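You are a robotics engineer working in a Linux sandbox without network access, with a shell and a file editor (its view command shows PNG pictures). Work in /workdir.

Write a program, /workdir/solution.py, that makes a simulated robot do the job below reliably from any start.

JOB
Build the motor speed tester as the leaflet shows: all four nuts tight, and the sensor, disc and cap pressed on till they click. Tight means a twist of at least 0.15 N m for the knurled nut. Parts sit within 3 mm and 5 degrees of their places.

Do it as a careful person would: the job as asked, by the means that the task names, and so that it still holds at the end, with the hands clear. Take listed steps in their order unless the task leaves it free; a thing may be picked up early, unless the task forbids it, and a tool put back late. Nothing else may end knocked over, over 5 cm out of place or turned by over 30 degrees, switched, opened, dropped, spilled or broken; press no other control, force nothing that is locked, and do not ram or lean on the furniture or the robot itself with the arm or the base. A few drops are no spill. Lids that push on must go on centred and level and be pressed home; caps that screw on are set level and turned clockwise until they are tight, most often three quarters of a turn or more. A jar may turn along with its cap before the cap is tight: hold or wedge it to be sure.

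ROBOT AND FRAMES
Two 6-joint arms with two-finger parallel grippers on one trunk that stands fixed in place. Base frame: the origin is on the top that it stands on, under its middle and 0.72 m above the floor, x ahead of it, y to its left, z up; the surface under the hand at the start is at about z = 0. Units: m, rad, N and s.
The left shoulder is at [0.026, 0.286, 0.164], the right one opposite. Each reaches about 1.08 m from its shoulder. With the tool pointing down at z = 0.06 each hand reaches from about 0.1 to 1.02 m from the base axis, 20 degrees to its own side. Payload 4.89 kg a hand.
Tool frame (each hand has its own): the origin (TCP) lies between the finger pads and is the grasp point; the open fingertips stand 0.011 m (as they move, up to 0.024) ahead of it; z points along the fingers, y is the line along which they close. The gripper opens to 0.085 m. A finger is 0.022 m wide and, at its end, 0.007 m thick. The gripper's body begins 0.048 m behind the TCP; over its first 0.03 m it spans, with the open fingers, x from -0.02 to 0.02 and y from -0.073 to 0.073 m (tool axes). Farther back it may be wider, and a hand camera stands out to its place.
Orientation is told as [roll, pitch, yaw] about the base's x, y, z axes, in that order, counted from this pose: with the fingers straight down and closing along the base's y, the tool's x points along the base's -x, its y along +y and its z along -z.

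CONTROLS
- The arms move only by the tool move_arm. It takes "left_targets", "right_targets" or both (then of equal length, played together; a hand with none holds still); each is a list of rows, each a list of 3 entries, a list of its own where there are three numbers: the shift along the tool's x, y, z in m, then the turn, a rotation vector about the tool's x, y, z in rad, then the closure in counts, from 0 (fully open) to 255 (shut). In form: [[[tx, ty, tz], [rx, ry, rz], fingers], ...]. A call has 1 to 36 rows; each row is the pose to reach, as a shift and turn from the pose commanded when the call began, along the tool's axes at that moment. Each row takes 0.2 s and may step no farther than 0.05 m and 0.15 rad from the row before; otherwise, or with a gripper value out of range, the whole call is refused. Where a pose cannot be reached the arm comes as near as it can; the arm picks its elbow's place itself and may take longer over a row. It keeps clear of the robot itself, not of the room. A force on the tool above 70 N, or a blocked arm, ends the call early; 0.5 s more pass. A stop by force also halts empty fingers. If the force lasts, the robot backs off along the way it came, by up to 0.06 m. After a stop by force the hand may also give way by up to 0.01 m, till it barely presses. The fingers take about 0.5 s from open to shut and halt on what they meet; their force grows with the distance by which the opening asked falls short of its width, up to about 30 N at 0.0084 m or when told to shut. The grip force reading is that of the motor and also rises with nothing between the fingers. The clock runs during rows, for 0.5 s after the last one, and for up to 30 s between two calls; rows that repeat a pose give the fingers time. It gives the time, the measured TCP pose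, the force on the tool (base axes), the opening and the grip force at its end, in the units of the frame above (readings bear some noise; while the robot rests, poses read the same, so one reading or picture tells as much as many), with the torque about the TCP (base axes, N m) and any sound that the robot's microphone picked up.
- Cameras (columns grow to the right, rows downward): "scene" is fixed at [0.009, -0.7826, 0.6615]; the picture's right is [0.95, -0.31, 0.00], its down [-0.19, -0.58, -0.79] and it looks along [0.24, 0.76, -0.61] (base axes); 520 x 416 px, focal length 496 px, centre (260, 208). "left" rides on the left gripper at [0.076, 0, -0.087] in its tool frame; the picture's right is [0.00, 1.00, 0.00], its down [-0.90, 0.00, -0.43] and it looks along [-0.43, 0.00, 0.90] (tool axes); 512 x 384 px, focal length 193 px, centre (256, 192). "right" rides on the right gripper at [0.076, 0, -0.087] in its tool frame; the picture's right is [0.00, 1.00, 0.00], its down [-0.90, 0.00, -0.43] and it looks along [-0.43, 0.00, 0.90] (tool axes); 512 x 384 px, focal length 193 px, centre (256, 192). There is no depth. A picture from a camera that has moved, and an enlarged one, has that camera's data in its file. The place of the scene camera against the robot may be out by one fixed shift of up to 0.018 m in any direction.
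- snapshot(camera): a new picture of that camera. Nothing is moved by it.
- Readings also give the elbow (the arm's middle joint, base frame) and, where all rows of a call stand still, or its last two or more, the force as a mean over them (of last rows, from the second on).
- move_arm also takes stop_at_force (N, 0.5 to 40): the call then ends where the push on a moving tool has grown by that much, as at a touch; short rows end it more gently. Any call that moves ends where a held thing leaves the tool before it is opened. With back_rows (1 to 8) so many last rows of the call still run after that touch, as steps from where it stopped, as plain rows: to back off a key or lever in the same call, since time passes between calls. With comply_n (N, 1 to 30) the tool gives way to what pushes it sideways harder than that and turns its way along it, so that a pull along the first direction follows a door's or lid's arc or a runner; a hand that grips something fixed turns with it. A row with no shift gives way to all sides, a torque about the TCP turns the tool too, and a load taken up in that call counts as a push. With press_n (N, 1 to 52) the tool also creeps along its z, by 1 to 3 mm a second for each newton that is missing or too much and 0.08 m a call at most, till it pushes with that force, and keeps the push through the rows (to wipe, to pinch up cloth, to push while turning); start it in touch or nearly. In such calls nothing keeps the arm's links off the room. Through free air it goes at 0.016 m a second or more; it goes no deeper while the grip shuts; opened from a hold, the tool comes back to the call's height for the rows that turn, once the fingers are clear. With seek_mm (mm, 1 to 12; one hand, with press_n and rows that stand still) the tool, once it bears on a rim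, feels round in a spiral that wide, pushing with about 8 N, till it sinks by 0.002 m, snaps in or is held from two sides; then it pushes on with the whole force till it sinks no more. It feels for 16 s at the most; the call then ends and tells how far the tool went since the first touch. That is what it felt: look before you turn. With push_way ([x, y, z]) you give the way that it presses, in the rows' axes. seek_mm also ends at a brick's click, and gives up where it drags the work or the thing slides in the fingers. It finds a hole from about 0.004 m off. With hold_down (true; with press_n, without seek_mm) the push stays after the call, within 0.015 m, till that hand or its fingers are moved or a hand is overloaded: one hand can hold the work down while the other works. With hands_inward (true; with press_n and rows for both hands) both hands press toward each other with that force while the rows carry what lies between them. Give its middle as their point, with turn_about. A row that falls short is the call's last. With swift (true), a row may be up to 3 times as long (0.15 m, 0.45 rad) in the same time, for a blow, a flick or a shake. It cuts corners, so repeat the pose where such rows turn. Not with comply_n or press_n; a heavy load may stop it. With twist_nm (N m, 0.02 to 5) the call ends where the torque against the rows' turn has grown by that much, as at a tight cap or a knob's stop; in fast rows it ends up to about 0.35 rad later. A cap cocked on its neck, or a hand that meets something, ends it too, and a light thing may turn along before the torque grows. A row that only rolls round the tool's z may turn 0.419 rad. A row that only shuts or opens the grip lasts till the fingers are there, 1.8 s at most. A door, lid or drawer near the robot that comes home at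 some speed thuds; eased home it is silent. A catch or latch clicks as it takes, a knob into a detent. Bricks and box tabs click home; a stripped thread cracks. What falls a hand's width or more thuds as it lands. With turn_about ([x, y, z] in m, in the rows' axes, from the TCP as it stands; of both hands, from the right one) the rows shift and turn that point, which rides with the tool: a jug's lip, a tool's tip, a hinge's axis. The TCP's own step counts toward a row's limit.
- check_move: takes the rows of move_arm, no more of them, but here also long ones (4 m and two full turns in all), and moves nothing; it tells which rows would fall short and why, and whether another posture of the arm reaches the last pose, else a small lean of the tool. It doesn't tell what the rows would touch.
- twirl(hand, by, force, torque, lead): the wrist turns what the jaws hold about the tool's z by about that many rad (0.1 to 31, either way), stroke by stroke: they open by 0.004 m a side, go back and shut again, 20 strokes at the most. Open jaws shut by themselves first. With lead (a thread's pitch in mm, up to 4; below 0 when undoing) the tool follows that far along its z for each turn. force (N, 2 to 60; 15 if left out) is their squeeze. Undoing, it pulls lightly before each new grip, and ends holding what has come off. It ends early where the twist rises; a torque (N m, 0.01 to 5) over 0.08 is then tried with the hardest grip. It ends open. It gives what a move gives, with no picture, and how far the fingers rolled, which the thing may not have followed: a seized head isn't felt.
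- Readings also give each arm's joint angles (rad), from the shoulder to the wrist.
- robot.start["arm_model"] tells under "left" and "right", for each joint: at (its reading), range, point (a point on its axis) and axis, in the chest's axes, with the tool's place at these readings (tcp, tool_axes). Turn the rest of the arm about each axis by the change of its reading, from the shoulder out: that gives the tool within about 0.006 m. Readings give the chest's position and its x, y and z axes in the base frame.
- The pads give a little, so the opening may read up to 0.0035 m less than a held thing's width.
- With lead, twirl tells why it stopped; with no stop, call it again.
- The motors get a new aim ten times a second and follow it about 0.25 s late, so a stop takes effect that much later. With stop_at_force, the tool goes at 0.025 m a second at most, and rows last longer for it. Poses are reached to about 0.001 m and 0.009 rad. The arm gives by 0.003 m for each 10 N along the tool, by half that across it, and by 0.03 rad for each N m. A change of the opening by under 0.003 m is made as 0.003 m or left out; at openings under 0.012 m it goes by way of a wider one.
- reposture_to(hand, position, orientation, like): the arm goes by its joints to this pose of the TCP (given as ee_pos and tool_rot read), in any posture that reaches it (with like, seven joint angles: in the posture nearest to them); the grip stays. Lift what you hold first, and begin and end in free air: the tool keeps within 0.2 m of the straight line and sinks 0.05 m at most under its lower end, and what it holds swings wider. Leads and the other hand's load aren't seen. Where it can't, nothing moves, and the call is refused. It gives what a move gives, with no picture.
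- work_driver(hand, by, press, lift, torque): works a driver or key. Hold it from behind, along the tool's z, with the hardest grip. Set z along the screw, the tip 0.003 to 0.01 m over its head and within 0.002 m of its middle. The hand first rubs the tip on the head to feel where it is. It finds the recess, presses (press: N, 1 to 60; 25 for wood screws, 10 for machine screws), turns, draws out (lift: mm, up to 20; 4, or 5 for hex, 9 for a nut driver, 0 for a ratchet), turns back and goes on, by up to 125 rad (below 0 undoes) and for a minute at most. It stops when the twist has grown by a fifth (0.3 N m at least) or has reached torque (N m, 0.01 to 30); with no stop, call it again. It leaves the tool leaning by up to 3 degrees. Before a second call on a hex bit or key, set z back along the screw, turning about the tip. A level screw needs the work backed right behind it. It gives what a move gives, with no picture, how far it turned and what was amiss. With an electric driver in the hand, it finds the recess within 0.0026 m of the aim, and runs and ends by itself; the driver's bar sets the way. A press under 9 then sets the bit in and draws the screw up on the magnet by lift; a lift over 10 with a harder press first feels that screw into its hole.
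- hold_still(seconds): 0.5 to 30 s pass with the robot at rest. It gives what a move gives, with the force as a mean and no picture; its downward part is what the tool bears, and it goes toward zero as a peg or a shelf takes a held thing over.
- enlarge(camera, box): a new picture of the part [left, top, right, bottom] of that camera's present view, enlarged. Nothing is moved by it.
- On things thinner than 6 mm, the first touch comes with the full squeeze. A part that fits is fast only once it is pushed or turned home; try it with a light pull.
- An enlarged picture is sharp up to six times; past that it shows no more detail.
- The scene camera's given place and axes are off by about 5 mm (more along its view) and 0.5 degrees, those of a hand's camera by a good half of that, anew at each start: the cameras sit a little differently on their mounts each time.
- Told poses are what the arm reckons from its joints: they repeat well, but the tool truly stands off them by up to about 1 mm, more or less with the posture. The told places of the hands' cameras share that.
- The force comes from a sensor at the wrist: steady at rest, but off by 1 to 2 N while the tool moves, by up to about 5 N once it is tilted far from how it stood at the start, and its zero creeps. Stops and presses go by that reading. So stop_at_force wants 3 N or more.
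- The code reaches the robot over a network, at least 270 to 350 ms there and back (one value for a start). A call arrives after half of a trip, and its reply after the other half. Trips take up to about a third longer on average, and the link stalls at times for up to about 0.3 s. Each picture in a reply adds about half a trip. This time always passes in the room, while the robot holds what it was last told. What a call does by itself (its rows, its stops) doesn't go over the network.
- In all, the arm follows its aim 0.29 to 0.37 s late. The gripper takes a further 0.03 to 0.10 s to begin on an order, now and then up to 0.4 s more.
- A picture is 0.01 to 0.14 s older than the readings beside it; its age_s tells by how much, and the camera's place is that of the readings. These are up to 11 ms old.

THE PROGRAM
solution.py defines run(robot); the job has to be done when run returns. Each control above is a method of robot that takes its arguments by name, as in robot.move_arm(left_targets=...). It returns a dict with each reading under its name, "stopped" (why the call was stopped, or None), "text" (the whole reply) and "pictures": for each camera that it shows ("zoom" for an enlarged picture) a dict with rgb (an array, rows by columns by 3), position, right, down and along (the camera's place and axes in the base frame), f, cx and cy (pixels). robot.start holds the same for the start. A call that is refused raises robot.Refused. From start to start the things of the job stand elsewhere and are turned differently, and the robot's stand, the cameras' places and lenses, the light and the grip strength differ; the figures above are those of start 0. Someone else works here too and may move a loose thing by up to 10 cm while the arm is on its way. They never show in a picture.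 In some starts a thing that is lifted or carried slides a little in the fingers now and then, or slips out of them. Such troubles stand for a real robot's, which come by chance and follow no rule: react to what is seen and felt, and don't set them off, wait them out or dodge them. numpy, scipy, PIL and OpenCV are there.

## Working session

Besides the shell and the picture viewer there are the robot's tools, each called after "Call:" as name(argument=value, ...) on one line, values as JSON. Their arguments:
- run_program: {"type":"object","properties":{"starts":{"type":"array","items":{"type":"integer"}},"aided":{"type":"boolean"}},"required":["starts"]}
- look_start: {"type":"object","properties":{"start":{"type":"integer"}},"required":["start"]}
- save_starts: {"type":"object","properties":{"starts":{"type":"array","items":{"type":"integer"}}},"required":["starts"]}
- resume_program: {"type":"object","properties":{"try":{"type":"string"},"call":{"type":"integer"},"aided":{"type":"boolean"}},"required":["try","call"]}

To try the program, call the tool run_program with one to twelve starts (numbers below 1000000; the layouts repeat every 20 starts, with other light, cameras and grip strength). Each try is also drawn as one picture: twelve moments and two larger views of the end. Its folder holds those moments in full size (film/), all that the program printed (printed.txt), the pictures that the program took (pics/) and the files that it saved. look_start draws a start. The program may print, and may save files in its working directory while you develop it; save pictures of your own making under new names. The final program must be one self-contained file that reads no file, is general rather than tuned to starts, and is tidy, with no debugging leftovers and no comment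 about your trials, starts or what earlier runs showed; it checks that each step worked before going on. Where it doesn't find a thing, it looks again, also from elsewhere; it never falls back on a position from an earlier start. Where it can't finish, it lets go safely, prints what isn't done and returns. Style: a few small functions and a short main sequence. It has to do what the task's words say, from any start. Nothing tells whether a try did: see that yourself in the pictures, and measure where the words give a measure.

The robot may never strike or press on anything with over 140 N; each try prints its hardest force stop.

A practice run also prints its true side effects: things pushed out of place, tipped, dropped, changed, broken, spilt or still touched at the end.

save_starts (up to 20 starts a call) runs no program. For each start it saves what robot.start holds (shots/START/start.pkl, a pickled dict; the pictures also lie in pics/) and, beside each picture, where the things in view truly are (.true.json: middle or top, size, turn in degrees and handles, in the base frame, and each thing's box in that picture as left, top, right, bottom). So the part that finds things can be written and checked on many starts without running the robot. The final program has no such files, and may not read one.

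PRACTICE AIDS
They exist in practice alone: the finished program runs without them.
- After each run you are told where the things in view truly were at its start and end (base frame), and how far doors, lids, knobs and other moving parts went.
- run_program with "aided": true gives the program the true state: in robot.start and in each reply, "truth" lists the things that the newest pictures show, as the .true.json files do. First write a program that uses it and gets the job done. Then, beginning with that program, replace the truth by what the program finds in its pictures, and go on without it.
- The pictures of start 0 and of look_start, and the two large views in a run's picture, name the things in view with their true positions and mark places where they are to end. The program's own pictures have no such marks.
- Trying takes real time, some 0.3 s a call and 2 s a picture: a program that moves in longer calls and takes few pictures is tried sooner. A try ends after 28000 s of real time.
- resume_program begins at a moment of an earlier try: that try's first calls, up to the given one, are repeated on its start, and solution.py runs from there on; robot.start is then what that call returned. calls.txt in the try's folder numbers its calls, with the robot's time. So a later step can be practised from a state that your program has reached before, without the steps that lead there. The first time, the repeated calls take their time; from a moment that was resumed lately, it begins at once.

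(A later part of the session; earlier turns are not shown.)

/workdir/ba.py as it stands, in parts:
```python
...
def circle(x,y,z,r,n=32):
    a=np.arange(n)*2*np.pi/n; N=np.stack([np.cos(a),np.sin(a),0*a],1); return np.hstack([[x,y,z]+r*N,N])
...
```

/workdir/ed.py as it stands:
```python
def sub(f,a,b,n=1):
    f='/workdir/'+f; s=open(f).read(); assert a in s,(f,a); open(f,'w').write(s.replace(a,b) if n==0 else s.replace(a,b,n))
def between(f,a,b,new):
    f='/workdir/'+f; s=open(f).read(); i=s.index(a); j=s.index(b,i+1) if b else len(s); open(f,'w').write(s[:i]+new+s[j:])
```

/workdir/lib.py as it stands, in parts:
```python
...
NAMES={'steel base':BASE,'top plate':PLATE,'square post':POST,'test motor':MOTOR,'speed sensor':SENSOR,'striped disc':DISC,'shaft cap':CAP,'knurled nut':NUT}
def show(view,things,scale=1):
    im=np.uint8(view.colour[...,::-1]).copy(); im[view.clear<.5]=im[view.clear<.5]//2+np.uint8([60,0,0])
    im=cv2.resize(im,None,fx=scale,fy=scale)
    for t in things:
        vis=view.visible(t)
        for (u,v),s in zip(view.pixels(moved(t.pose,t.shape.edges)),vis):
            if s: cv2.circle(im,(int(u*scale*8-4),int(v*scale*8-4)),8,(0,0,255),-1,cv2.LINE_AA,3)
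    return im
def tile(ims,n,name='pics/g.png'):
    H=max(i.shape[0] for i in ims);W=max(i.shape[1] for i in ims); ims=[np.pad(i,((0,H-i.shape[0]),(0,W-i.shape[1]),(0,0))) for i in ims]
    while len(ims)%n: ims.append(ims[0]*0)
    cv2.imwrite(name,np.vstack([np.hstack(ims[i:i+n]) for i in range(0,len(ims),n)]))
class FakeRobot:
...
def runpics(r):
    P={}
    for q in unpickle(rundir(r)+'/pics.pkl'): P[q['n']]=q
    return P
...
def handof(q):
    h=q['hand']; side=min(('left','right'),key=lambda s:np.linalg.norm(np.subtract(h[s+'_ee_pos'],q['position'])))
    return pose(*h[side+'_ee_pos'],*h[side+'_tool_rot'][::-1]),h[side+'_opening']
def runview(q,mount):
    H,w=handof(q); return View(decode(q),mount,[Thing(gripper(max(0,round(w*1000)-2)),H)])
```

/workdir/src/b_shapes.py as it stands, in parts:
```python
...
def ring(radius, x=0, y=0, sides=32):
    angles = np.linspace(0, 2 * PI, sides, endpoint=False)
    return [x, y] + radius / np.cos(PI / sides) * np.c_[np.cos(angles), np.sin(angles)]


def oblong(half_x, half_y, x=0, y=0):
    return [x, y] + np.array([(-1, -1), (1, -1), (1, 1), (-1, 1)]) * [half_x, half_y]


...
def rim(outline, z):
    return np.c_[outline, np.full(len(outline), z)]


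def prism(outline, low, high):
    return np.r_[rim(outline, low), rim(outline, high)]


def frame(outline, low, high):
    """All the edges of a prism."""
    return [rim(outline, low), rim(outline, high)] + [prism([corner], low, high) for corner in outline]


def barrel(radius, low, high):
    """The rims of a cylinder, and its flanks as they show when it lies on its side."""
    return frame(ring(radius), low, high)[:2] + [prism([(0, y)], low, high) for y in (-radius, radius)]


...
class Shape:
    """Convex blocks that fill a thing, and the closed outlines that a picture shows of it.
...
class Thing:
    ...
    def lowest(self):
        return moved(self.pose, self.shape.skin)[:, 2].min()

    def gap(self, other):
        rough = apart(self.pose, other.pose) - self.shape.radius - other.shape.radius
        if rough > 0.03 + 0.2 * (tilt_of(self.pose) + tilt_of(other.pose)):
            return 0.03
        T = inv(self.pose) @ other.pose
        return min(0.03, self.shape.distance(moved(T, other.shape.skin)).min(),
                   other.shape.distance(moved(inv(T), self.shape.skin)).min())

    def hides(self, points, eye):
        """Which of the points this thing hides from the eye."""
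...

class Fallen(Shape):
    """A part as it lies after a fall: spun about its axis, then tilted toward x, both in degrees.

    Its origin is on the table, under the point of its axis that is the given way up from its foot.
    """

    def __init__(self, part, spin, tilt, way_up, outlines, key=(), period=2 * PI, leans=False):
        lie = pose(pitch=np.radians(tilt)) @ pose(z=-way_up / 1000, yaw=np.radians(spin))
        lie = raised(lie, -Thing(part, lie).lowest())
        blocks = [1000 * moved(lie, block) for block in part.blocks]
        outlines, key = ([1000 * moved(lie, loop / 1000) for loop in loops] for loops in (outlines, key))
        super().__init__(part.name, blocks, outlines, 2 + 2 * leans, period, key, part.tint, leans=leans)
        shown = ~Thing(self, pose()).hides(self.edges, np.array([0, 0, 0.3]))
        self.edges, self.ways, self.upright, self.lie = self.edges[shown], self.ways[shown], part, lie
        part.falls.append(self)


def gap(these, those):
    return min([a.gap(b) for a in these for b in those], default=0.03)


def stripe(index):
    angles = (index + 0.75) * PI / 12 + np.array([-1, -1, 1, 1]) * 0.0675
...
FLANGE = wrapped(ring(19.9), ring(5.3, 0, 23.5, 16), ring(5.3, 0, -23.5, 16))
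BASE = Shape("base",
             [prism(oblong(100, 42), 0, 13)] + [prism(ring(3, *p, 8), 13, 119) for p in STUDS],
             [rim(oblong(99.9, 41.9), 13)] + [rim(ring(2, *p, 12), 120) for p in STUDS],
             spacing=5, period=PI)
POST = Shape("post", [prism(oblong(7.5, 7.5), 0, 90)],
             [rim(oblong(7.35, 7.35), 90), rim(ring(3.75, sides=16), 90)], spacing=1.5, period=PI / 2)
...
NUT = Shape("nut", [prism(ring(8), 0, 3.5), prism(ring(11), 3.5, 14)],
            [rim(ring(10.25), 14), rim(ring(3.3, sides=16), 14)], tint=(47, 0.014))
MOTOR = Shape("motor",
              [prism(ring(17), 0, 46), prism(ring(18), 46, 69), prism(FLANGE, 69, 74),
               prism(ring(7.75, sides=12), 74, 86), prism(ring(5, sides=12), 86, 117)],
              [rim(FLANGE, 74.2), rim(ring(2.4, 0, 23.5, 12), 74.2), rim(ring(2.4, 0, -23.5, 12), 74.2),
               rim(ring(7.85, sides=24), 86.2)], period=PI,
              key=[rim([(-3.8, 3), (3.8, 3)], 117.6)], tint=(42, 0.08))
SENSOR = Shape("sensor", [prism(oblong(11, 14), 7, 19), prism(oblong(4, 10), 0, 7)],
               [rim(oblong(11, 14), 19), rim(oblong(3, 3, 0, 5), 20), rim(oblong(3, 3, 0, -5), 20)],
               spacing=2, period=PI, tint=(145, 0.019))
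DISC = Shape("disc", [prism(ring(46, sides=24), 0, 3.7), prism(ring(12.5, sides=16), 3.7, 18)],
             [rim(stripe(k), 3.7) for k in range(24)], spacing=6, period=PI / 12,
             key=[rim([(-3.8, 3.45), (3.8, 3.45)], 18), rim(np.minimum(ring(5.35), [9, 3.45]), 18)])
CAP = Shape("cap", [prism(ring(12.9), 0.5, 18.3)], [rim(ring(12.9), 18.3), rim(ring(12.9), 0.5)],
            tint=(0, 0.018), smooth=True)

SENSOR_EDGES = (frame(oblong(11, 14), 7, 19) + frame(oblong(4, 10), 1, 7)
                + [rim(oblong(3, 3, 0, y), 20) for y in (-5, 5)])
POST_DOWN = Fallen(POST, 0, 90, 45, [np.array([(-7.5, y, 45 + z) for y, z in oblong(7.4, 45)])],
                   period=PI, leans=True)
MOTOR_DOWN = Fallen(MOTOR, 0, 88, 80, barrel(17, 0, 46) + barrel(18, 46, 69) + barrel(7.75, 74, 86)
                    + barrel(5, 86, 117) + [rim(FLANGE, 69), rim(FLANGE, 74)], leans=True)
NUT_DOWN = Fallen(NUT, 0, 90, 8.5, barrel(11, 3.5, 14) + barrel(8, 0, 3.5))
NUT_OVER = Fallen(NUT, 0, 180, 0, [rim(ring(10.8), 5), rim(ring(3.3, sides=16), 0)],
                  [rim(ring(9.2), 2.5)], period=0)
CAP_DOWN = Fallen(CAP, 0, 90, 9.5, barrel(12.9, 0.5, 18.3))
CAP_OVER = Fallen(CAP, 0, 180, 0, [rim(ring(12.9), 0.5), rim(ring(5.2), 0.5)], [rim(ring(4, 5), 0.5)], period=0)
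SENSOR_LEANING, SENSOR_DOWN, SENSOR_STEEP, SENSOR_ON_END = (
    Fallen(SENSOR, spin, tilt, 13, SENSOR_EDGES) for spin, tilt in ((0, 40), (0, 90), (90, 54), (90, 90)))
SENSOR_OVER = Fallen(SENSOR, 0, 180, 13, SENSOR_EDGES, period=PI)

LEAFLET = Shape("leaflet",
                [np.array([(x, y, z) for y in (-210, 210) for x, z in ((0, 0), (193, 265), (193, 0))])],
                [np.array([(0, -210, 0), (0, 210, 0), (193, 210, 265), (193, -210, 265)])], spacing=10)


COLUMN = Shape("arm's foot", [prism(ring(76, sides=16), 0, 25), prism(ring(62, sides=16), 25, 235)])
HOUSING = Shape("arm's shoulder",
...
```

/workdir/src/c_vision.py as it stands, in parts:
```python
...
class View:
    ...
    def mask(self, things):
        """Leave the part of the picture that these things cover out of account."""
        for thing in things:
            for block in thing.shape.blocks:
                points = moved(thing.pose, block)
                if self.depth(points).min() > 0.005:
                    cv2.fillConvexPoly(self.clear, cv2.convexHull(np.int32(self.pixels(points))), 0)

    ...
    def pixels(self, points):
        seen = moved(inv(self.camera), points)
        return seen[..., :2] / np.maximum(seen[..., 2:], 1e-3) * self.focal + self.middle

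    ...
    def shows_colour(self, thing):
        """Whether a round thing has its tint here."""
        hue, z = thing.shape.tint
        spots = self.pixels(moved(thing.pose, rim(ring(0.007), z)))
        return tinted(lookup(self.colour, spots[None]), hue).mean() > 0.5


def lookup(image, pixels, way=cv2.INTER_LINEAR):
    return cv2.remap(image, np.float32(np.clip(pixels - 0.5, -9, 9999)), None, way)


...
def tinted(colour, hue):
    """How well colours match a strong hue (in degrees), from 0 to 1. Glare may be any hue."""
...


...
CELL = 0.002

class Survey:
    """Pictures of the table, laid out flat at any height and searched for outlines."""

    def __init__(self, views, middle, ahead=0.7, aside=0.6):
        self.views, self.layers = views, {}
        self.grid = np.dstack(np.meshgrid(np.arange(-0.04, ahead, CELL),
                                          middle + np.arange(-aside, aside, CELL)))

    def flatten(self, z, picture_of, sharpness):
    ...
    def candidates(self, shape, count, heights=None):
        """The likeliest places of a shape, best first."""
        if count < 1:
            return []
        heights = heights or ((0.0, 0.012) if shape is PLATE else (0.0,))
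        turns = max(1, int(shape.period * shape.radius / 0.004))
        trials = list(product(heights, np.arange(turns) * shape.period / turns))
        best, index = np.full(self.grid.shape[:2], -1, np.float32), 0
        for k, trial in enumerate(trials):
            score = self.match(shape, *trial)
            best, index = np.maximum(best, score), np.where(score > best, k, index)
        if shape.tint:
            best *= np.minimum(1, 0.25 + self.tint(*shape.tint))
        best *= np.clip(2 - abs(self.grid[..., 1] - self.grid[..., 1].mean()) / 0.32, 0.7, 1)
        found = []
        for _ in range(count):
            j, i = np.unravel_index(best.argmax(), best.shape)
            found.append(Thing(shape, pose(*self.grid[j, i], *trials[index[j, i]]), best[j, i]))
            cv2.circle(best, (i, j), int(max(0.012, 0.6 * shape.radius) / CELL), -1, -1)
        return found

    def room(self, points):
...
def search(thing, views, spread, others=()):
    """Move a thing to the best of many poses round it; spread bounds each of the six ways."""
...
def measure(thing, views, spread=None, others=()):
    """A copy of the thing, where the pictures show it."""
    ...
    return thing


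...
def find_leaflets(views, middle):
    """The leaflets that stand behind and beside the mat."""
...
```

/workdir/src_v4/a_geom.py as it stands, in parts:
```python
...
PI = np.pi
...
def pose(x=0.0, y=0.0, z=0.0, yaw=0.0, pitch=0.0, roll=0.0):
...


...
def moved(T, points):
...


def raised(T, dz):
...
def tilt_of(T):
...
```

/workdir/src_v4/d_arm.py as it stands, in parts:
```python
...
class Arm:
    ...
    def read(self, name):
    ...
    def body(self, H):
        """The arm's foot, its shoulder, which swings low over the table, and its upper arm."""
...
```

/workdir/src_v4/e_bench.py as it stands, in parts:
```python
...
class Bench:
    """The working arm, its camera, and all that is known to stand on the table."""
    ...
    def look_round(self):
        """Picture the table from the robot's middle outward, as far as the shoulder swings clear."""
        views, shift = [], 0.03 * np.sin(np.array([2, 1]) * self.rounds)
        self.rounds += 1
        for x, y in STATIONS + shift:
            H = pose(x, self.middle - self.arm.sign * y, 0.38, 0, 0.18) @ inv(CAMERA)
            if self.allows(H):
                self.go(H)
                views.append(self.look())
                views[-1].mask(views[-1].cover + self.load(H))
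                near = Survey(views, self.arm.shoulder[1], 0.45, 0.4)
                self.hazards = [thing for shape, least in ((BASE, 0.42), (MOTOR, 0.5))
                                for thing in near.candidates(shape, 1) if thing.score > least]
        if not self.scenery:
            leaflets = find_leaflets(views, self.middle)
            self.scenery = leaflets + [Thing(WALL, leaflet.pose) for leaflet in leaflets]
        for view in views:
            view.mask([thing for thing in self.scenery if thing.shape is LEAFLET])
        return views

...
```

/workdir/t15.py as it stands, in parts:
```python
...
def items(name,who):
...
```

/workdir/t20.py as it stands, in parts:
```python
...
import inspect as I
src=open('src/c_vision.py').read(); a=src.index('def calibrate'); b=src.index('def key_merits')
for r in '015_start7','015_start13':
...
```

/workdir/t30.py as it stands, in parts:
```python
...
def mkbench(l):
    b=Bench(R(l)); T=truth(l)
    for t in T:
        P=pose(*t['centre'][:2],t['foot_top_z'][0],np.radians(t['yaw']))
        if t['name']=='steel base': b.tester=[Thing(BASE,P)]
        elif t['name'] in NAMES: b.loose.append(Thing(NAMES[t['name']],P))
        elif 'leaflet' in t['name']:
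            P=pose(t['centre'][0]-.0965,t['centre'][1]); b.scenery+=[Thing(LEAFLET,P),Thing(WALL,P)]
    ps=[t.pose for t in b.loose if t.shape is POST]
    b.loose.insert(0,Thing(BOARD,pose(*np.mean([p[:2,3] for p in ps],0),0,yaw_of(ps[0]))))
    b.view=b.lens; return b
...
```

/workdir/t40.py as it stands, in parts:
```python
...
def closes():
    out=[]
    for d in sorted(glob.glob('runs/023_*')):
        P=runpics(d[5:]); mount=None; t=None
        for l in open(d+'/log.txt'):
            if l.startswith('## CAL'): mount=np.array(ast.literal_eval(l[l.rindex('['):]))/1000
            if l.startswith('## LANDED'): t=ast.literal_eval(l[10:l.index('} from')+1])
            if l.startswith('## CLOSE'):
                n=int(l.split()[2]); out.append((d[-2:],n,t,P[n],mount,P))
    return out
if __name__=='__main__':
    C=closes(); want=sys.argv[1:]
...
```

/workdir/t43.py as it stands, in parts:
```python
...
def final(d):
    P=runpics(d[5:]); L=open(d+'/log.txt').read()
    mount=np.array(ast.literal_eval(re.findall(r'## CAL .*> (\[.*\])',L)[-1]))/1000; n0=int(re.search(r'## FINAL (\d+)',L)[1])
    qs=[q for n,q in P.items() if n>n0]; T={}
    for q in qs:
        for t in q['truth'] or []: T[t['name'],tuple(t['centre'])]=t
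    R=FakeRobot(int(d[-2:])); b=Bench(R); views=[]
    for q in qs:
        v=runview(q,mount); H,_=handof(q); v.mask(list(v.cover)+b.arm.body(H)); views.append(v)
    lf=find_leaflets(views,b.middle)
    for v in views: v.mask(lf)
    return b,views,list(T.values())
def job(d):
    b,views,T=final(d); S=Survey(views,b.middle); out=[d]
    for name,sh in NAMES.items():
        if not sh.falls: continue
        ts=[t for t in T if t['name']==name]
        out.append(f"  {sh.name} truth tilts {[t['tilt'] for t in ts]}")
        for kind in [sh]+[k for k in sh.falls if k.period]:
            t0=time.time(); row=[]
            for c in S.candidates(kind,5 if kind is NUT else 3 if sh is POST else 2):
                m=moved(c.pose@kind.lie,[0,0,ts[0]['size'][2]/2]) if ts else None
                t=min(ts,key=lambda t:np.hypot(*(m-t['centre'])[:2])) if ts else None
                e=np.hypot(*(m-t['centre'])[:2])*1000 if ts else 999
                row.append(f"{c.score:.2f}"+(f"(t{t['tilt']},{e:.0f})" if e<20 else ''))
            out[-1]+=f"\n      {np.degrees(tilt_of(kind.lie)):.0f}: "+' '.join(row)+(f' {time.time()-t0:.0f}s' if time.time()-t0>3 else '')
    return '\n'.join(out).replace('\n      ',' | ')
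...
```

```bash
cd /workdir && cat > t44.py <<'E'
from t40 import *
from multiprocessing import Pool
import os
def both(d):
    P=runpics(d[5:]); L=open(d+'/log.txt').read()
    mount=np.array(ast.literal_eval(re.findall(r'## CAL .*> (\[.*\])',L)[-1]))/1000; n0=int(re.search(r'## FINAL (\d+)',L)[1])
    b=Bench(FakeRobot(int(d[-2:]))); out=[]; T={}
    first=min(n for n,q in P.items() if q['kind']=='zoom')
    for qs in [q for n,q in P.items() if n<first],[q for n,q in P.items() if n>n0]:
        views=[]
        for q in qs:
            v=runview(q,mount); H,_=handof(q); v.mask(list(v.cover)+b.arm.body(H)); views.append(v)
        if not out: lf=find_leaflets(views,b.middle)
        base=[t for q in qs for t in q['truth'] if t['name']=='steel base'][0]
        for v in views: v.mask(lf+[Thing(BASE,pose(*base['centre'][:2],0,np.radians(base['yaw'])))])
        out.append(Survey(views,b.middle))
    for q in qs:
        for t in q['truth'] or []: T[t['name'],tuple(t['centre'])]=t
    return b,*out,list(T.values())
class News(Survey):
    def __init__(s,now,old): s.__dict__.update(now.__dict__); s.layers={}; s.now,s.old=now,old
    def edges(s,z):
        if z not in s.layers:
            e,seen=s.now.edges(z); o=np.linalg.norm(s.old.edges(z)[0],axis=2)
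            s.layers[z]=e*(1-cv2.dilate(o,np.ones((3,3))))[...,None],seen
        return s.layers[z]
PLAN=np.array([(17,0),(17,46),(18,46),(18,69),(28,69),(28,74),(7.75,74),(7.75,86),(5,86),(5,117)])
M2=Fallen(MOTOR,0,88,80,[np.array([(0,y,z) for y,z in np.r_[PLAN,PLAN[::-1]*[-1,1]]])],leans=True)
M3=Fallen(MOTOR,0,88,80,[np.array([(0,y,z) for y,z in np.r_[PLAN,PLAN[::-1]*[-1,1]]])],leans=True); M3.tint=None
MOTOR.falls.remove(MOTOR_DOWN)
def job(d):
    b,old,now,T=both(d); S=News(now,old); out=[d]
    e=np.linalg.norm(S.edges(0.0)[0],axis=2); cv2.imwrite(f'pics/news{d[-2:]}.png',np.uint8(255*e).transpose()[::-1,::-1])
    for name,sh in NAMES.items():
        if not sh.falls or sh is NUT: continue
        ts=[t for t in T if t['name']==name]
        out.append(f"  {sh.name} truth tilts {[t['tilt'] for t in ts]}")
        for kind in [sh]+[k for k in sh.falls if k.period]:
            if kind.upright is SENSOR and kind not in (SENSOR,SENSOR_ON_END): continue
            t0=time.time(); row=[]
            for c in S.candidates(kind,3 if sh is POST else 2):
                m=moved(c.pose@kind.lie,[0,0,ts[0]['size'][2]/2]) if ts else None
                t=min(ts,key=lambda t:np.hypot(*(m-t['centre'])[:2])) if ts else None
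                e=np.hypot(*(m-t['centre'])[:2])*1000 if ts else 999
                row.append(f"{c.score:.2f}"+(f"(t{t['tilt']},{e:.0f})" if e<20 else ''))
            out[-1]+=f" | {np.degrees(tilt_of(kind.lie)):.0f}: "+' '.join(row)
    return '\n'.join(out)
if __name__=='__main__':
    cv2.setNumThreads(1)
    with Pool(2) as p:
        for o in p.imap(job,sorted(glob.glob('runs/023_*'))): print(o)
    tile([cv2.imread(f) for f in sorted(glob.glob('pics/news*.png'))][:6],3)
E
time OMP_NUM_THREADS=1 OPENBLAS_NUM_THREADS=1 python3 t44.py
```

```text
runs/023_start40
  post truth tilts [90, 0, 0, 0] | 0: 0.67(t0,1) 0.55 0.50 | 90: 0.82(t90,0) 0.46 0.44
  motor truth tilts [88] | 0: 0.20 0.14(t88,1) | 88: 0.31(t88,13) 0.26 | 88: 0.48(t88,3) 0.35
  sensor truth tilts [0] | 0: 0.52(t0,1) 0.18 | 90: 0.18(t0,6) 0.17(t0,4)
  cap truth tilts [180] | 0: 0.78(t180,1) 0.25 | 90: 0.40(t180,2) 0.19
runs/023_start44
  post truth tilts [90, 0, 90, 0] | 0: 0.37 0.35 0.35 | 90: 0.82(t90,1) 0.69(t90,2) 0.46
  motor truth tilts [88] | 0: 0.18 0.15 | 88: 0.34(t88,5) 0.19 | 88: 0.34(t88,5) 0.33
  sensor truth tilts [90] | 0: 0.18 0.17(t90,3) | 90: 0.16(t90,1) 0.10
  cap truth tilts [0] | 0: 0.76(t0,1) 0.48 | 90: 0.38(t0,3) 0.22
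runs/023_start45
  post truth tilts [0, 0, 90, 90] | 0: 0.38 0.36 0.33 | 90: 0.60(t90,2) 0.42 0.41(t90,3)
  motor truth tilts [88] | 0: 0.14(t88,17) 0.13 | 88: 0.26(t88,6) 0.22 | 88: 0.30(t88,9) 0.28
  sensor truth tilts [0] | 0: 0.53(t0,1) 0.21(t0,14) | 90: 0.28(t0,10) 0.21(t0,5)
  cap truth tilts [0] | 0: 0.39(t0,2) 0.23 | 90: 0.21(t0,4) 0.13(t0,10)
runs/023_start46
  post truth tilts [0, 0, 0, 0] | 0: 0.55 0.44 0.40 | 90: 0.34 0.26 0.25
  motor truth tilts [88] | 0: 0.24 0.20 | 88: 0.13 0.13 | 88: 0.21 0.20
  sensor truth tilts [180] | 0: 0.43(t180,3) 0.15 | 90: 0.22(t180,7) 0.19(t180,3)
  cap truth tilts [0] | 0: 0.33 0.31 | 90: 0.26 0.20
runs/023_start50
  post truth tilts [0, 0, 103, 99] | 0: 0.69 0.47 0.45 | 90: 0.53 0.48 0.47
  motor truth tilts [86] | 0: 0.28 0.21 | 88: 0.29 0.27 | 88: 0.40 0.40
  sensor truth tilts [0] | 0: 0.54(t0,1) 0.16 | 90: 0.18(t0,2) 0.15(t0,8)
  cap truth tilts [0] | 0: 0.29 0.27 | 90: 0.20 0.20
runs/023_start52
  post truth tilts [0, 0, 0, 0] | 0: 0.47 0.45 0.44 | 90: 0.44 0.43 0.42
  motor truth tilts [88] | 0: 0.17 0.15 | 88: 0.29(t88,1) 0.25 | 88: 0.40(t88,1) 0.40
  sensor truth tilts [0] | 0: 0.15 0.14 | 90: 0.13 0.12
  cap truth tilts [0] | 0: 0.64(t0,1) 0.16 | 90: 0.33(t0,1) 0.15
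runs/023_start53
  post truth tilts [90, 0, 90, 0] | 0: 0.40 0.36 0.32 | 90: 0.80(t90,2) 0.46 0.46
  motor truth tilts [88] | 0: 0.18 0.15 | 88: 0.25 0.23(t88,1) | 88: 0.33(t88,1) 0.32
  sensor truth tilts [180] | 0: 0.24(t180,1) 0.16 | 90: 0.15(t180,4) 0.12(t180,19)
  cap truth tilts [0] | 0: 0.50(t0,4) 0.29 | 90: 0.32 0.26(t0,5)
runs/023_start54
  post truth tilts [0, 0, 90, 0] | 0: 0.39(t0,1) 0.37 0.34 | 90: 0.79(t90,1) 0.47 0.44
  motor truth tilts [88] | 0: 0.12(t88,11) 0.12 | 88: 0.27(t88,1) 0.21 | 88: 0.33 0.31
  sensor truth tilts [54] | 0: 0.20(t54,1) 0.18 | 90: 0.14(t54,6) 0.11
  cap truth tilts [0] | 0: 0.68(t0,3) 0.18 | 90: 0.32(t0,2) 0.20
runs/023_start55
  post truth tilts [0, 0, 90, 90] | 0: 0.45 0.40 0.39 | 90: 0.79(t90,1) 0.72(t90,2) 0.53
  motor truth tilts [88] | 0: 0.15 0.13 | 88: 0.28 0.17 | 88: 0.33 0.31(t88,19)
  sensor truth tilts [40] | 0: 0.33(t40,6) 0.17 | 90: 0.14(t40,6) 0.13(t40,8)
  cap truth tilts [180] | 0: 0.42 0.31 | 90: 0.22(t180,9) 0.21
runs/023_start79
  post truth tilts [0, 0, 90, 0] | 0: 0.47 0.47 0.47 | 90: 0.55(t90,2) 0.42 0.40
  motor truth tilts [0] | 0: 0.33(t0,1) 0.19 | 88: 0.26 0.24 | 88: 0.40 0.38
  sensor truth tilts [40] | 0: 0.27(t40,2) 0.15 | 90: 0.14(t40,4) 0.13
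  cap truth tilts [0] | 0: 0.25 0.22 | 90: 0.22 0.17
real	0m53.860s
user	1m39.867s
sys	0m3.061s
```

View /workdir/pics/g.png

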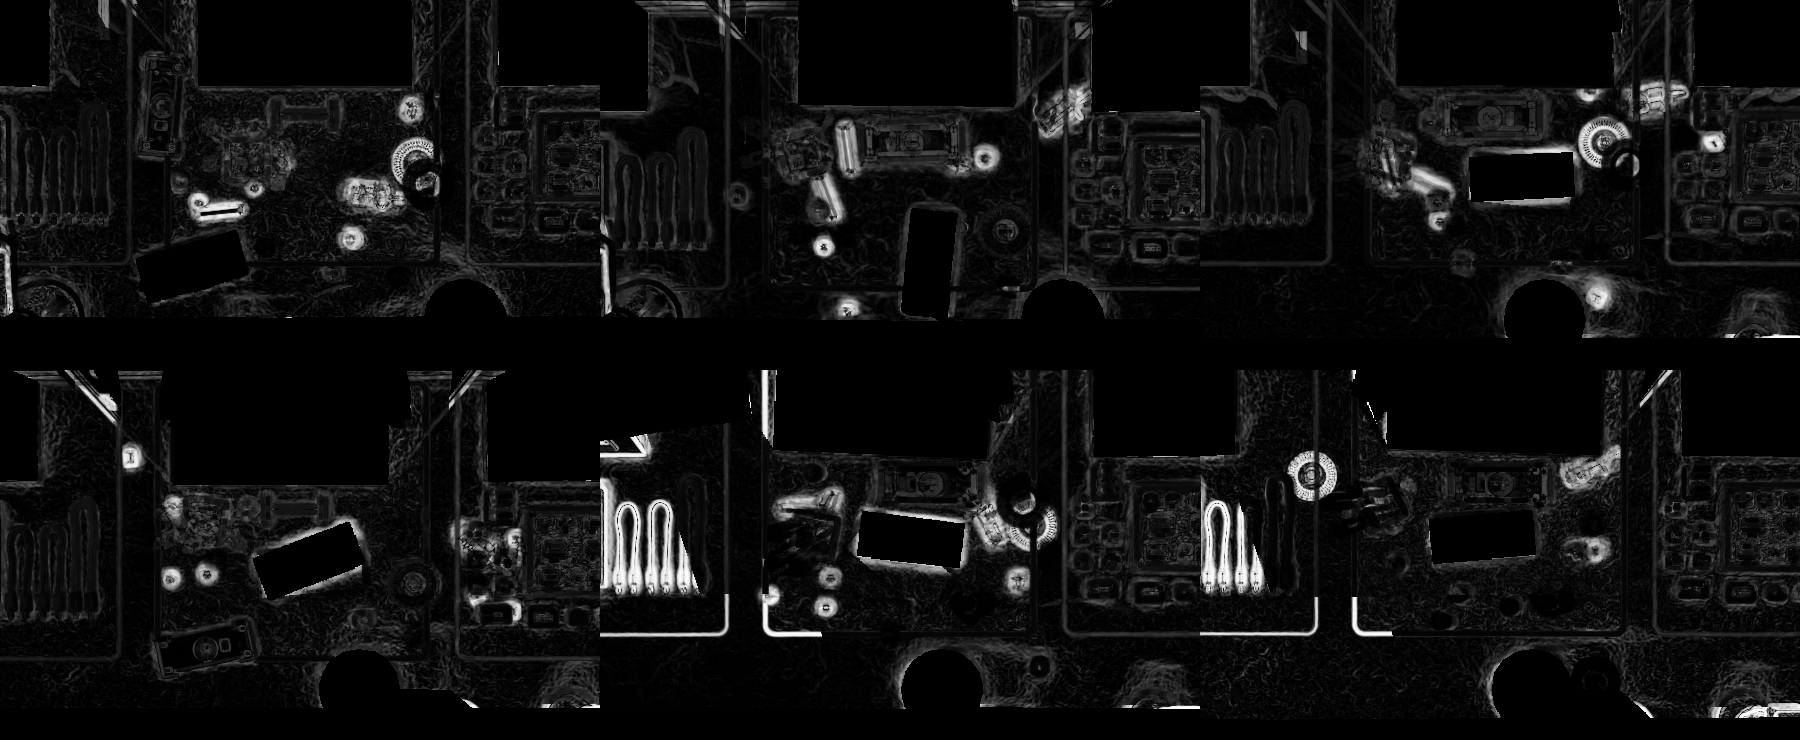

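```bash
cd /workdir && python3 - <<'E'
from ed import *
f='src/c_vision.py'
sub(f,'''    def __init__(self, views, middle, ahead=0.7, aside=0.6):
        self.views, self.layers = views, {}
        self.grid = np.dstack(np.meshgrid(np.arange(-0.04, ahead, CELL),
                                          middle + np.arange(-aside, aside, CELL)))
''','''    def __init__(self, views, y, x=0.33, reach=(0.37, 0.6)):
        self.views, self.layers = views, {}
        self.grid = np.dstack(np.meshgrid(*[np.arange(-half, half, CELL) for half in reach])) + [x, y]
''')
sub('src/e_bench.py','near = Survey(views, self.arm.shoulder[1], 0.45, 0.4)','near = Survey(views, self.arm.shoulder[1], 0.206, (0.246, 0.4))')
E
cat > t45.py <<'E'
from t40 import *
from multiprocessing import Pool
PLAN=np.array([(17,0),(17,46),(18,46),(18,69),(28,69),(28,74),(7.75,74),(7.75,86),(5,86),(5,117)])
M2=Fallen(MOTOR,0,88,80,[np.array([(0,y,z) for y,z in np.r_[PLAN,PLAN[::-1]*[-1,1]]])],leans=True)
def job(a):
    r,n,t,q,mount=a
    v=runview(q,mount); c=np.array(t['centre']); S=Survey([v],c[1],c[0],(.1,.1)); row=[]; ims=[]
    for kind in [MOTOR,MOTOR_DOWN,M2]:
        g=S.candidates(kind,1,(0.,))[0]; f=measure(g,[v]); m=moved(f.pose@kind.lie,[0,0,.059])
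        row.append(f'{g.score:.2f}->{f.score:.2f} e{((m-c)*1000).round().tolist()}'); ims.append(cv2.resize(show(v,[f]),(300,300)))
    print(r,n,t['tilt'],*row); return ims
C=[c[:5] for c in closes() if 'motor' in c[2]['name'] and c[2]['tilt']]
I=[job(c) for c in C]; tile([i[1] for i in I][:5]+[i[2] for i in I][:5]+[i[1] for i in I][5:]+[I[0][0]]+[i[2] for i in I][5:],5)
E
python3 t45.py
```

```text
40 168 88 0.26->0.36 e[-3.0, -20.0, 39.0] 0.40->0.71 e[-0.0, -1.0, -1.0] 0.77->0.66 e[1.0, -2.0, -31.0]
44 162 88 0.24->0.22 e[10.0, -23.0, 39.0] 0.37->0.70 e[0.0, -2.0, -1.0] 0.58->0.67 e[-0.0, -2.0, 6.0]
45 174 90 0.23->0.31 e[8.0, -13.0, 39.0] 0.36->0.59 e[0.0, -0.0, -2.0] 0.58->0.74 e[11.0, -0.0, -21.0]
46 183 88 0.28->0.31 e[-7.0, -46.0, 39.0] 0.43->0.69 e[1.0, 0.0, -1.0] 0.69->0.78 e[1.0, 0.0, 1.0]
50 194 86 0.23->0.28 e[8.0, 10.0, 38.0] 0.40->0.62 e[-1.0, 1.0, -1.0] 0.74->0.66 e[3.0, 1.0, -24.0]
52 144 88 0.30->0.27 e[-5.0, -20.0, 39.0] 0.40->0.71 e[1.0, 0.0, -1.0] 0.68->0.76 e[4.0, -5.0, -9.0]
53 154 88 0.23->0.29 e[6.0, -13.0, 39.0] 0.40->0.67 e[1.0, 1.0, -2.0] 0.66->0.70 e[1.0, -1.0, 8.0]
54 128 88 0.28->0.33 e[-18.0, -7.0, 39.0] 0.39->0.72 e[1.0, -0.0, -3.0] 0.66->0.77 e[1.0, 0.0, 4.0]
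55 171 88 0.23->0.27 e[-10.0, -8.0, 39.0] 0.38->0.69 e[-0.0, 0.0, -1.0] 0.60->0.74 e[-0.0, 0.0, 6.0]
```

View /workdir/pics/g.png

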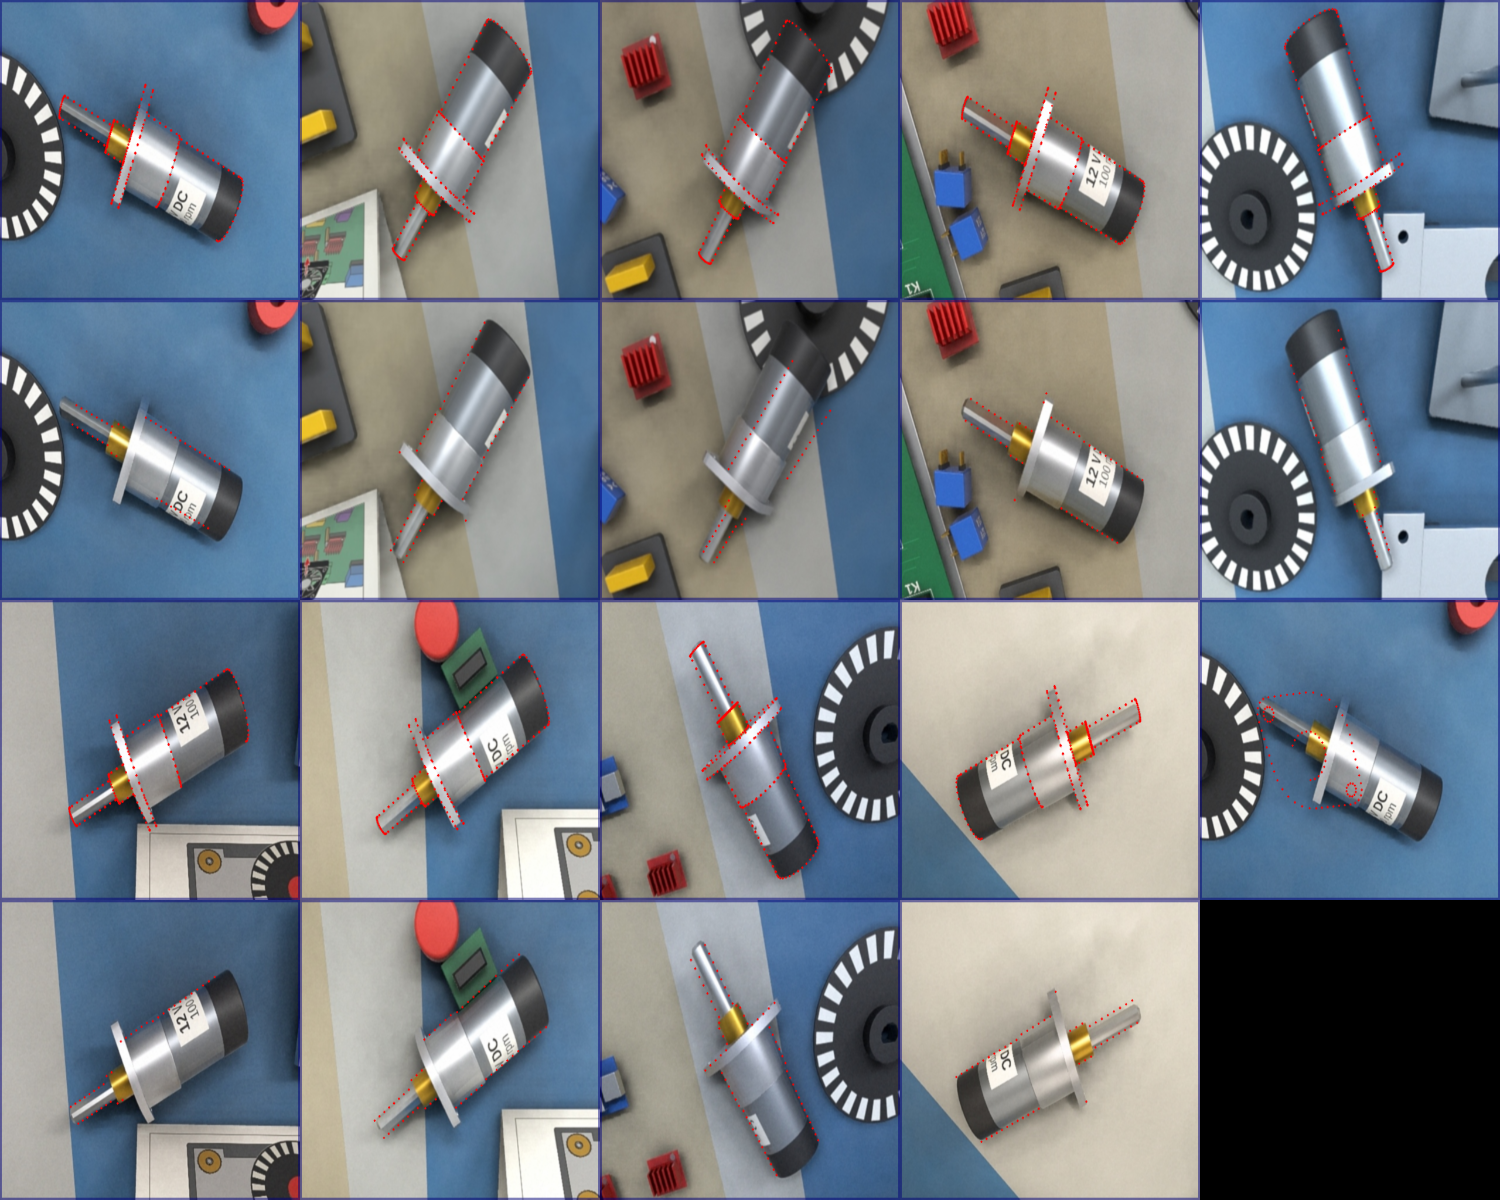

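```bash
cd /workdir && cat > t45.py <<'E'
from t40 import *
fl=lambda r,a,b:[prism([(0,y)],a,b) for y in(-r,r)]
rm=lambda r,z,n=32:[rim(ring(r,sides=n),z)]
V=[barrel(17,0,46)+barrel(18,46,69)[2:]+barrel(7.75,74,86)[2:]+barrel(5,86,116)[2:]+[rim(FLANGE,74)]+rm(7.75,86,16),
   barrel(17,0,46)+fl(18,46,69)+fl(7.75,74,86)+fl(5,86,116)+rm(17.1,14),
   barrel(17,0,14)+fl(17,14,46)+fl(18,46,69)+barrel(7.75,74,86)+fl(5,86,116)+rm(19.9,74),
   barrel(17,0,14)+barrel(18,46,69)+barrel(7.75,74,86)+fl(17,14,46)+fl(5,86,116)]
K=[Fallen(MOTOR,0,88,80,o,leans=True) for o in V]
def job(a):
    r,n,t,q,mount=a
    v=runview(q,mount); c=np.array(t['centre']); S=Survey([v],c[1],c[0],(.07,.07)); row=[]
    g=S.candidates(MOTOR_DOWN,1,(0.,))[0]
    for kind in K:
        f=measure(replace(g,shape=kind),[v]); m=moved(f.pose@kind.lie,[0,0,.059])
        row.append(f'{f.score:.2f} e{((m-c)*1000).round().astype(int).tolist()}')
    print(r,n,t['tilt'],*row)
for c in closes():
    if 'motor' in c[2]['name'] and c[2]['tilt']: job(c[:5])
E
python3 t45.py
```

```text
40 168 88 0.67 e[0, -1, -2] 0.61 e[0, 1, -8] 0.67 e[-1, -1, -1] 0.71 e[-1, -1, -1]
44 162 88 0.71 e[0, -2, -1] 0.62 e[0, -3, 6] 0.65 e[0, -2, -1] 0.68 e[0, -2, -1]
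45 174 90 0.61 e[0, 0, -1] 0.64 e[1, -1, 4] 0.53 e[0, 0, -1] 0.61 e[0, 0, -2]
46 183 88 0.69 e[1, 0, -1] 0.72 e[-1, -1, 6] 0.77 e[1, 0, -2] 0.73 e[1, 0, -1]
50 194 86 0.61 e[-1, 1, -2] 0.59 e[-2, 0, -12] 0.70 e[0, 1, -7] 0.68 e[-1, 1, -2]
52 144 88 0.75 e[1, 0, -1] 0.75 e[1, 1, -4] 0.75 e[1, 0, -1] 0.76 e[1, 0, -1]
53 154 88 0.66 e[1, 0, 4] 0.74 e[1, -1, 6] 0.68 e[0, 0, -2] 0.72 e[0, 0, -2]
54 128 88 0.69 e[0, 0, -2] 0.56 e[1, -1, -2] 0.63 e[1, 0, -3] 0.68 e[1, 0, -2]
55 171 88 0.70 e[0, 1, -1] 0.66 e[-2, 1, 3] 0.65 e[0, 0, -4] 0.70 e[0, 0, -1]
```

```bash
cd /workdir && python3 - <<'E'
from ed import *
f='src/b_shapes.py'
between(f,'class Fallen(Shape)','def gap(these','''class Fallen(Shape):
    """A part as it lies after a fall: spun about its axis, then tilted toward x, both in degrees.

    Its origin is on the table, under the point of its axis that is the given way up from its foot.
    Tipped back by a quarter turn at the most, it takes the shape given first.
    """

    def __init__(self, tipped, spin, tilt, way_up, outlines, key=(), period=2 * PI, leans=False):
        part = tipped.upright
        lie = pose(pitch=np.radians(tilt)) @ pose(z=-way_up / 1000, yaw=np.radians(spin))
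        lie = raised(lie, -Thing(part, lie).lowest())
        blocks = [1000 * moved(lie, block) for block in part.blocks]
        outlines, key = ([1000 * moved(lie, loop / 1000) for loop in loops] for loops in (outlines, key))
        tint = part.tint and (part.tint[0], 0.02)
        super().__init__(part.name, blocks, outlines, 2 + 2 * leans, period, key, tint, leans=leans)
        shown = ~Thing(self, pose()).hides(self.edges, np.array([0, 0, 0.3]))
        self.edges, self.ways = self.edges[shown], self.ways[shown]
        self.upright, self.lie, self.tipped = part, lie, tipped
        part.falls.append(self)


''')
between(f,'SENSOR_EDGES = ','LEAFLET = ','''POST_DOWN = Fallen(POST, 0, 90, 45, [np.array([(-7.5, y, 45 + z) for y, z in oblong(7.4, 45)])],
                   period=PI, leans=True)
MOTOR_DOWN = Fallen(MOTOR, 0, 88, 80, barrel(17, 0, 14) + barrel(17, 14, 46)[2:] + barrel(18, 46, 69)
                    + barrel(7.75, 74, 86) + barrel(5, 86, 116)[2:], leans=True)
NUT_DOWN = Fallen(NUT, 0, 90, 8.5, barrel(11, 3.5, 14) + barrel(8, 0, 3.5))
NUT_OVER = Fallen(NUT_DOWN, 0, 180, 0, [rim(ring(10.8), 5), rim(ring(3.3, sides=16), 0)],
                  [rim(ring(9.2), 2.5)], period=0)
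CAP_DOWN = Fallen(CAP, 0, 90, 9.5, barrel(12.9, 0.5, 18.3))
CAP_OVER = Fallen(CAP_DOWN, 0, 180, 0, [rim(ring(12.9), 0.5), rim(ring(5.2), 0.5)],
                  [rim(ring(4, 5), 0.5)], period=0)
SENSOR_EDGES = (frame(oblong(11, 14), 7, 19) + frame(oblong(4, 10), 1, 7)
                + [rim(oblong(3, 3, 0, y), 20) for y in (-5, 5)])
SENSOR_LEANING, SENSOR_DOWN, SENSOR_STEEP, SENSOR_ON_END = (
    Fallen(SENSOR, spin, tilt, 13, SENSOR_EDGES) for spin, tilt in ((0, 40), (0, 90), (90, 54), (90, 90)))
SENSOR_OVER = Fallen(SENSOR_DOWN, 0, 180, 13, SENSOR_EDGES, period=PI)
OVERTURNED = {NUT: NUT_OVER, CAP: CAP_OVER}  # their outlines are much like those of the upright parts

PATCH = Shape("table", [prism(oblong(90, 90), 0, 1)], [rim(oblong(90, 90), 0)], spacing=90)
''')
f='src/c_vision.py'
sub(f,'''        return tinted(lookup(self.colour, spots[None]), hue).mean() > 0.5
''','''        return tinted(lookup(self.colour, spots[None]), hue).mean() > 0.5

    def mottle(self, thing):
        """How uneven the picture is along the thing's key."""
        return lookup(self.tone, self.pixels(moved(thing.pose, thing.shape.key[0]))[None]).mean(2).std()
''')
sub(f,'''        found = []
        for _ in range(count):
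            j, i = np.unravel_index(best.argmax(), best.shape)
            found.append(Thing(shape, pose(*self.grid[j, i], *trials[index[j, i]]), best[j, i]))
            cv2.circle(best, (i, j), int(max(0.012, 0.6 * shape.radius) / CELL), -1, -1)
        return found
''','''        return [Thing(shape, pose(*self.grid[at], *trials[index[at]]), best[at])
                for at in peaks(best, count, max(0.012, 0.6 * shape.radius))]

    def marks(self):
        """How much shows at or next to each place of the table, from 0 to 1; 1 where it is out of sight."""
        edges, seen = self.edges(0.0)
        return cv2.dilate(np.where(seen, np.linalg.norm(edges, axis=2), 1), np.ones((3, 3)))

    def changes(self, marks):
        """The places where something shows that is not among these earlier marks."""
        fresh = cv2.GaussianBlur(np.linalg.norm(self.edges(0.0)[0], axis=2) * (1 - marks), (0, 0), 4)
        return [pose(*self.grid[at]) for at in peaks(fresh, 8, 0.06) if fresh[at] > 0.25]
''')
sub(f,'''class Survey:''','''def peaks(heights, count, spacing):
    """The highest cells of a map, no two of them nearer than the spacing."""
    left = heights.copy()
    for _ in range(count):
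        row, column = np.unravel_index(left.argmax(), left.shape)
        cv2.circle(left, (column, row), int(spacing / CELL), -1, -1)
        yield row, column


class Survey:''')
E
cat > t46.py <<'E'
from t40 import *
from multiprocessing import Pool
KINDS=[k for s in (POST,NUT,MOTOR,SENSOR,CAP,DISC) for k in [s]+s.falls if k not in OVERTURNED.values()]
def job(a):
    r,n,t,q,mount=a
    v=runview(q,mount); c=np.array(t['centre']); S=Survey([v],c[1],c[0],(.07,.07)); out=[]
    for kind in KINDS:
        g=S.candidates(kind,1,(0.,0.012))[0]; sp=list(kind.play); sp[2]=max(sp[2],g.pose[2,3]/2); f=measure(g,[v],sp)
        ts=[u for u in q['truth'] if NAMES.get(u['name']) is kind.upright]
        m=moved(f.pose@kind.lie,[0,0,kind.upright.height/2]); u=min(ts,key=lambda u:np.hypot(*(m-u['centre'])[:2])) if ts else None
        near=u is not None and np.hypot(*(m-u['centre'])[:2])<.012; tl=np.degrees(tilt_of(kind.lie))
        ok=near and (abs(u['tilt']-tl)<12 or kind in OVERTURNED and u['tilt']==180)
        out.append((KINDS.index(kind),'ok' if ok else 'other' if near else 'false',g.score,f.score,f.pose[2,3],r,n,v.shows_colour(f) if kind.tint else None,(m-u['centre'])[2] if u else 0,v.mottle(replace(f,shape=OVERTURNED[kind])) if kind in OVERTURNED else 0,u and u['tilt']))
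    return out
if __name__=='__main__':
    cv2.setNumThreads(1); C=list({(c[0],tuple(c[2]['centre'])):c[:5] for c in closes()}.values())
    with Pool(2) as p: R=sum(p.map(job,C),[])
    for i,k in enumerate(KINDS):
        print(k.name,round(np.degrees(tilt_of(k.lie))))
        for cls in 'ok','other','false':
            X=sorted([x for x in R if x[0]==i and x[1]==cls],key=lambda x:x[3]*(1 if cls=='ok' else -1))
            if X: print('   ',cls,len(X),' '.join(f"{x[3]:.2f}/{x[2]:.2f}{'c' if x[7] else ''}" for x in X[:7]), ('zerr %s'%np.round([1000*x[8] for x in X if abs(x[8])>.003]) if cls=='ok' else ''))
        if k in OVERTURNED: print('    mottle',[(x[10],round(float(x[9]),2)) for x in R if x[0]==i and x[1]=='ok'])
E
time OMP_NUM_THREADS=1 OPENBLAS_NUM_THREADS=1 python3 t46.py
```

```text
post 0
    ok 8 0.57/0.75 0.64/0.77 0.66/0.83 0.98/0.80 1.00/0.90 1.00/0.84 1.00/0.82 zerr [-8. -8. -8.]
    false 53 0.84/0.72 0.79/0.50 0.71/0.53 0.71/0.60 0.71/0.70 0.68/0.47 0.68/0.45 
post 90
    ok 11 0.94/0.80 1.00/0.93 1.00/0.34 1.00/0.88 1.00/0.86 1.00/0.91 1.00/0.94 zerr [-5.]
    false 50 1.00/0.32 1.00/0.30 0.85/0.37 0.77/0.66 0.67/0.67 0.66/0.55 0.63/0.58 
nut 0
    ok 20 0.56/0.78c 0.79/0.92c 0.83/0.94c 0.83/0.94c 0.85/0.95c 0.90/0.93c 0.92/0.96c zerr [3.]
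    other 1 0.56/0.75c 
    false 40 0.69/0.61c 0.50/0.30 0.48/0.12 0.46/0.14 0.46/0.29 0.46/0.23 0.44/0.14 
    mottle [(180, 0.3), (0, 0.15), (180, 0.28), (0, 0.09), (0, 0.02), (0, 0.06), (0, 0.04), (0, 0.05), (0, 0.07), (0, 0.06), (0, 0.04), (180, 0.25), (0, 0.09), (0, 1.86), (0, 0.05), (0, 0.03), (0, 0.08), (0, 0.11), (180, 0.31), (0, 0.06)]
nut 90
    ok 1 0.68/0.30c zerr []
    other 20 0.58/0.24c 0.54/0.28c 0.50/0.21c 0.49/0.27c 0.44/0.26c 0.44/0.24c 0.43/0.18 
    false 40 0.71/0.17 0.63/0.18 0.62/0.24 0.58/0.24c 0.58/0.10 0.57/0.16 0.56/0.25 
motor 0
    ok 1 0.90/0.77c zerr []
    false 60 0.54/0.19 0.54/0.24 0.46/0.19 0.43/0.13 0.42/0.13 0.40/0.13 0.40/0.31 
motor 88
    ok 9 0.61/0.43c 0.65/0.48c 0.67/0.52c 0.67/0.45c 0.68/0.42c 0.70/0.44c 0.71/0.49c zerr []
    other 1 0.25/0.17 
    false 51 0.46/0.10 0.43/0.21 0.42/0.16 0.38/0.21 0.37/0.15 0.36/0.18c 0.34/0.10 
sensor 0
    ok 3 0.85/0.70c 0.92/0.79c 1.00/0.71c zerr []
    other 8 0.62/0.50 0.61/0.58c 0.53/0.68c 0.51/0.56c 0.47/0.66c 0.45/0.71c 0.38/0.43 
    false 50 0.66/0.31 0.66/0.27 0.61/0.28 0.59/0.14 0.58/0.31 0.56/0.14 0.55/0.24 
sensor 40
    ok 2 0.72/0.48c 0.86/0.44c zerr []
    other 8 0.78/0.42c 0.69/0.40c 0.58/0.33 0.50/0.27c 0.46/0.37c 0.45/0.36c 0.42/0.35c 
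    false 51 0.60/0.21 0.60/0.19 0.60/0.23 0.57/0.21 0.55/0.14 0.55/0.13 0.50/0.24 
sensor 90
    ok 2 0.53/0.34c 0.62/0.23 zerr [-3. -3.]
    other 9 0.63/0.41 0.61/0.44 0.57/0.35c 0.54/0.41c 0.53/0.44c 0.52/0.35 0.52/0.36c 
    false 50 0.66/0.19 0.61/0.15 0.60/0.20 0.56/0.19 0.54/0.14 0.53/0.19 0.50/0.13 
sensor 54
    ok 1 0.89/0.32c zerr []
    other 10 0.60/0.24c 0.59/0.26c 0.53/0.33c 0.51/0.28c 0.48/0.30c 0.47/0.30c 0.47/0.23 
    false 50 0.63/0.21 0.62/0.18 0.55/0.16 0.53/0.14 0.53/0.17 0.47/0.20 0.46/0.15 
sensor 90
    ok 2 0.68/0.24 0.81/0.33c zerr []
    other 9 0.59/0.30c 0.57/0.29c 0.56/0.32c 0.53/0.27 0.51/0.29c 0.50/0.31c 0.50/0.31c 
    false 50 0.65/0.14 0.63/0.16 0.60/0.12 0.55/0.16 0.53/0.13 0.52/0.13 0.52/0.17 
sensor 180
    ok 3 0.67/0.42 0.86/0.53c 1.00/0.54c zerr []
    other 8 0.70/0.39c 0.61/0.44c 0.60/0.42c 0.47/0.30c 0.47/0.36c 0.37/0.41c 0.31/0.25c 
    false 50 0.59/0.16 0.57/0.14 0.56/0.19 0.55/0.22 0.54/0.12 0.51/0.18 0.51/0.15 
cap 0
    ok 12 0.30/0.49 0.81/0.21 0.81/0.63c 0.97/0.96c 0.97/0.98c 0.97/0.98c 1.00/0.98c zerr [ 5. -4.]
    false 49 0.63/0.33c 0.56/0.17 0.55/0.30 0.53/0.29 0.53/0.34 0.51/0.32 0.50/0.14 
    mottle [(180, 0.56), (0, 0.02), (0, 0.02), (0, 0.03), (0, 0.0), (0, 0.02), (0, 0.02), (0, 0.02), (180, 0.6), (180, 0.42), (0, 0.02), (0, 0.02)]
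cap 90
    other 10 0.51/0.45c 0.47/0.46c 0.45/0.45c 0.45/0.47c 0.42/0.45c 0.40/0.46c 0.36/0.45c 
    false 51 0.88/0.24 0.82/0.41 0.78/0.14 0.73/0.30c 0.73/0.34 0.70/0.15 0.70/0.14 
disc 0
    ok 10 0.79/0.27 0.94/0.37 1.00/0.60 1.00/0.85 1.00/0.74 1.00/0.72 1.00/0.64 zerr []
    other 1 0.49/0.70 
    false 50 0.31/0.11 0.28/0.08 0.27/0.15 0.27/0.14 0.27/0.11 0.25/0.13 0.24/0.12 
real	1m16.038s
user	2m14.931s
sys	0m6.386s
```

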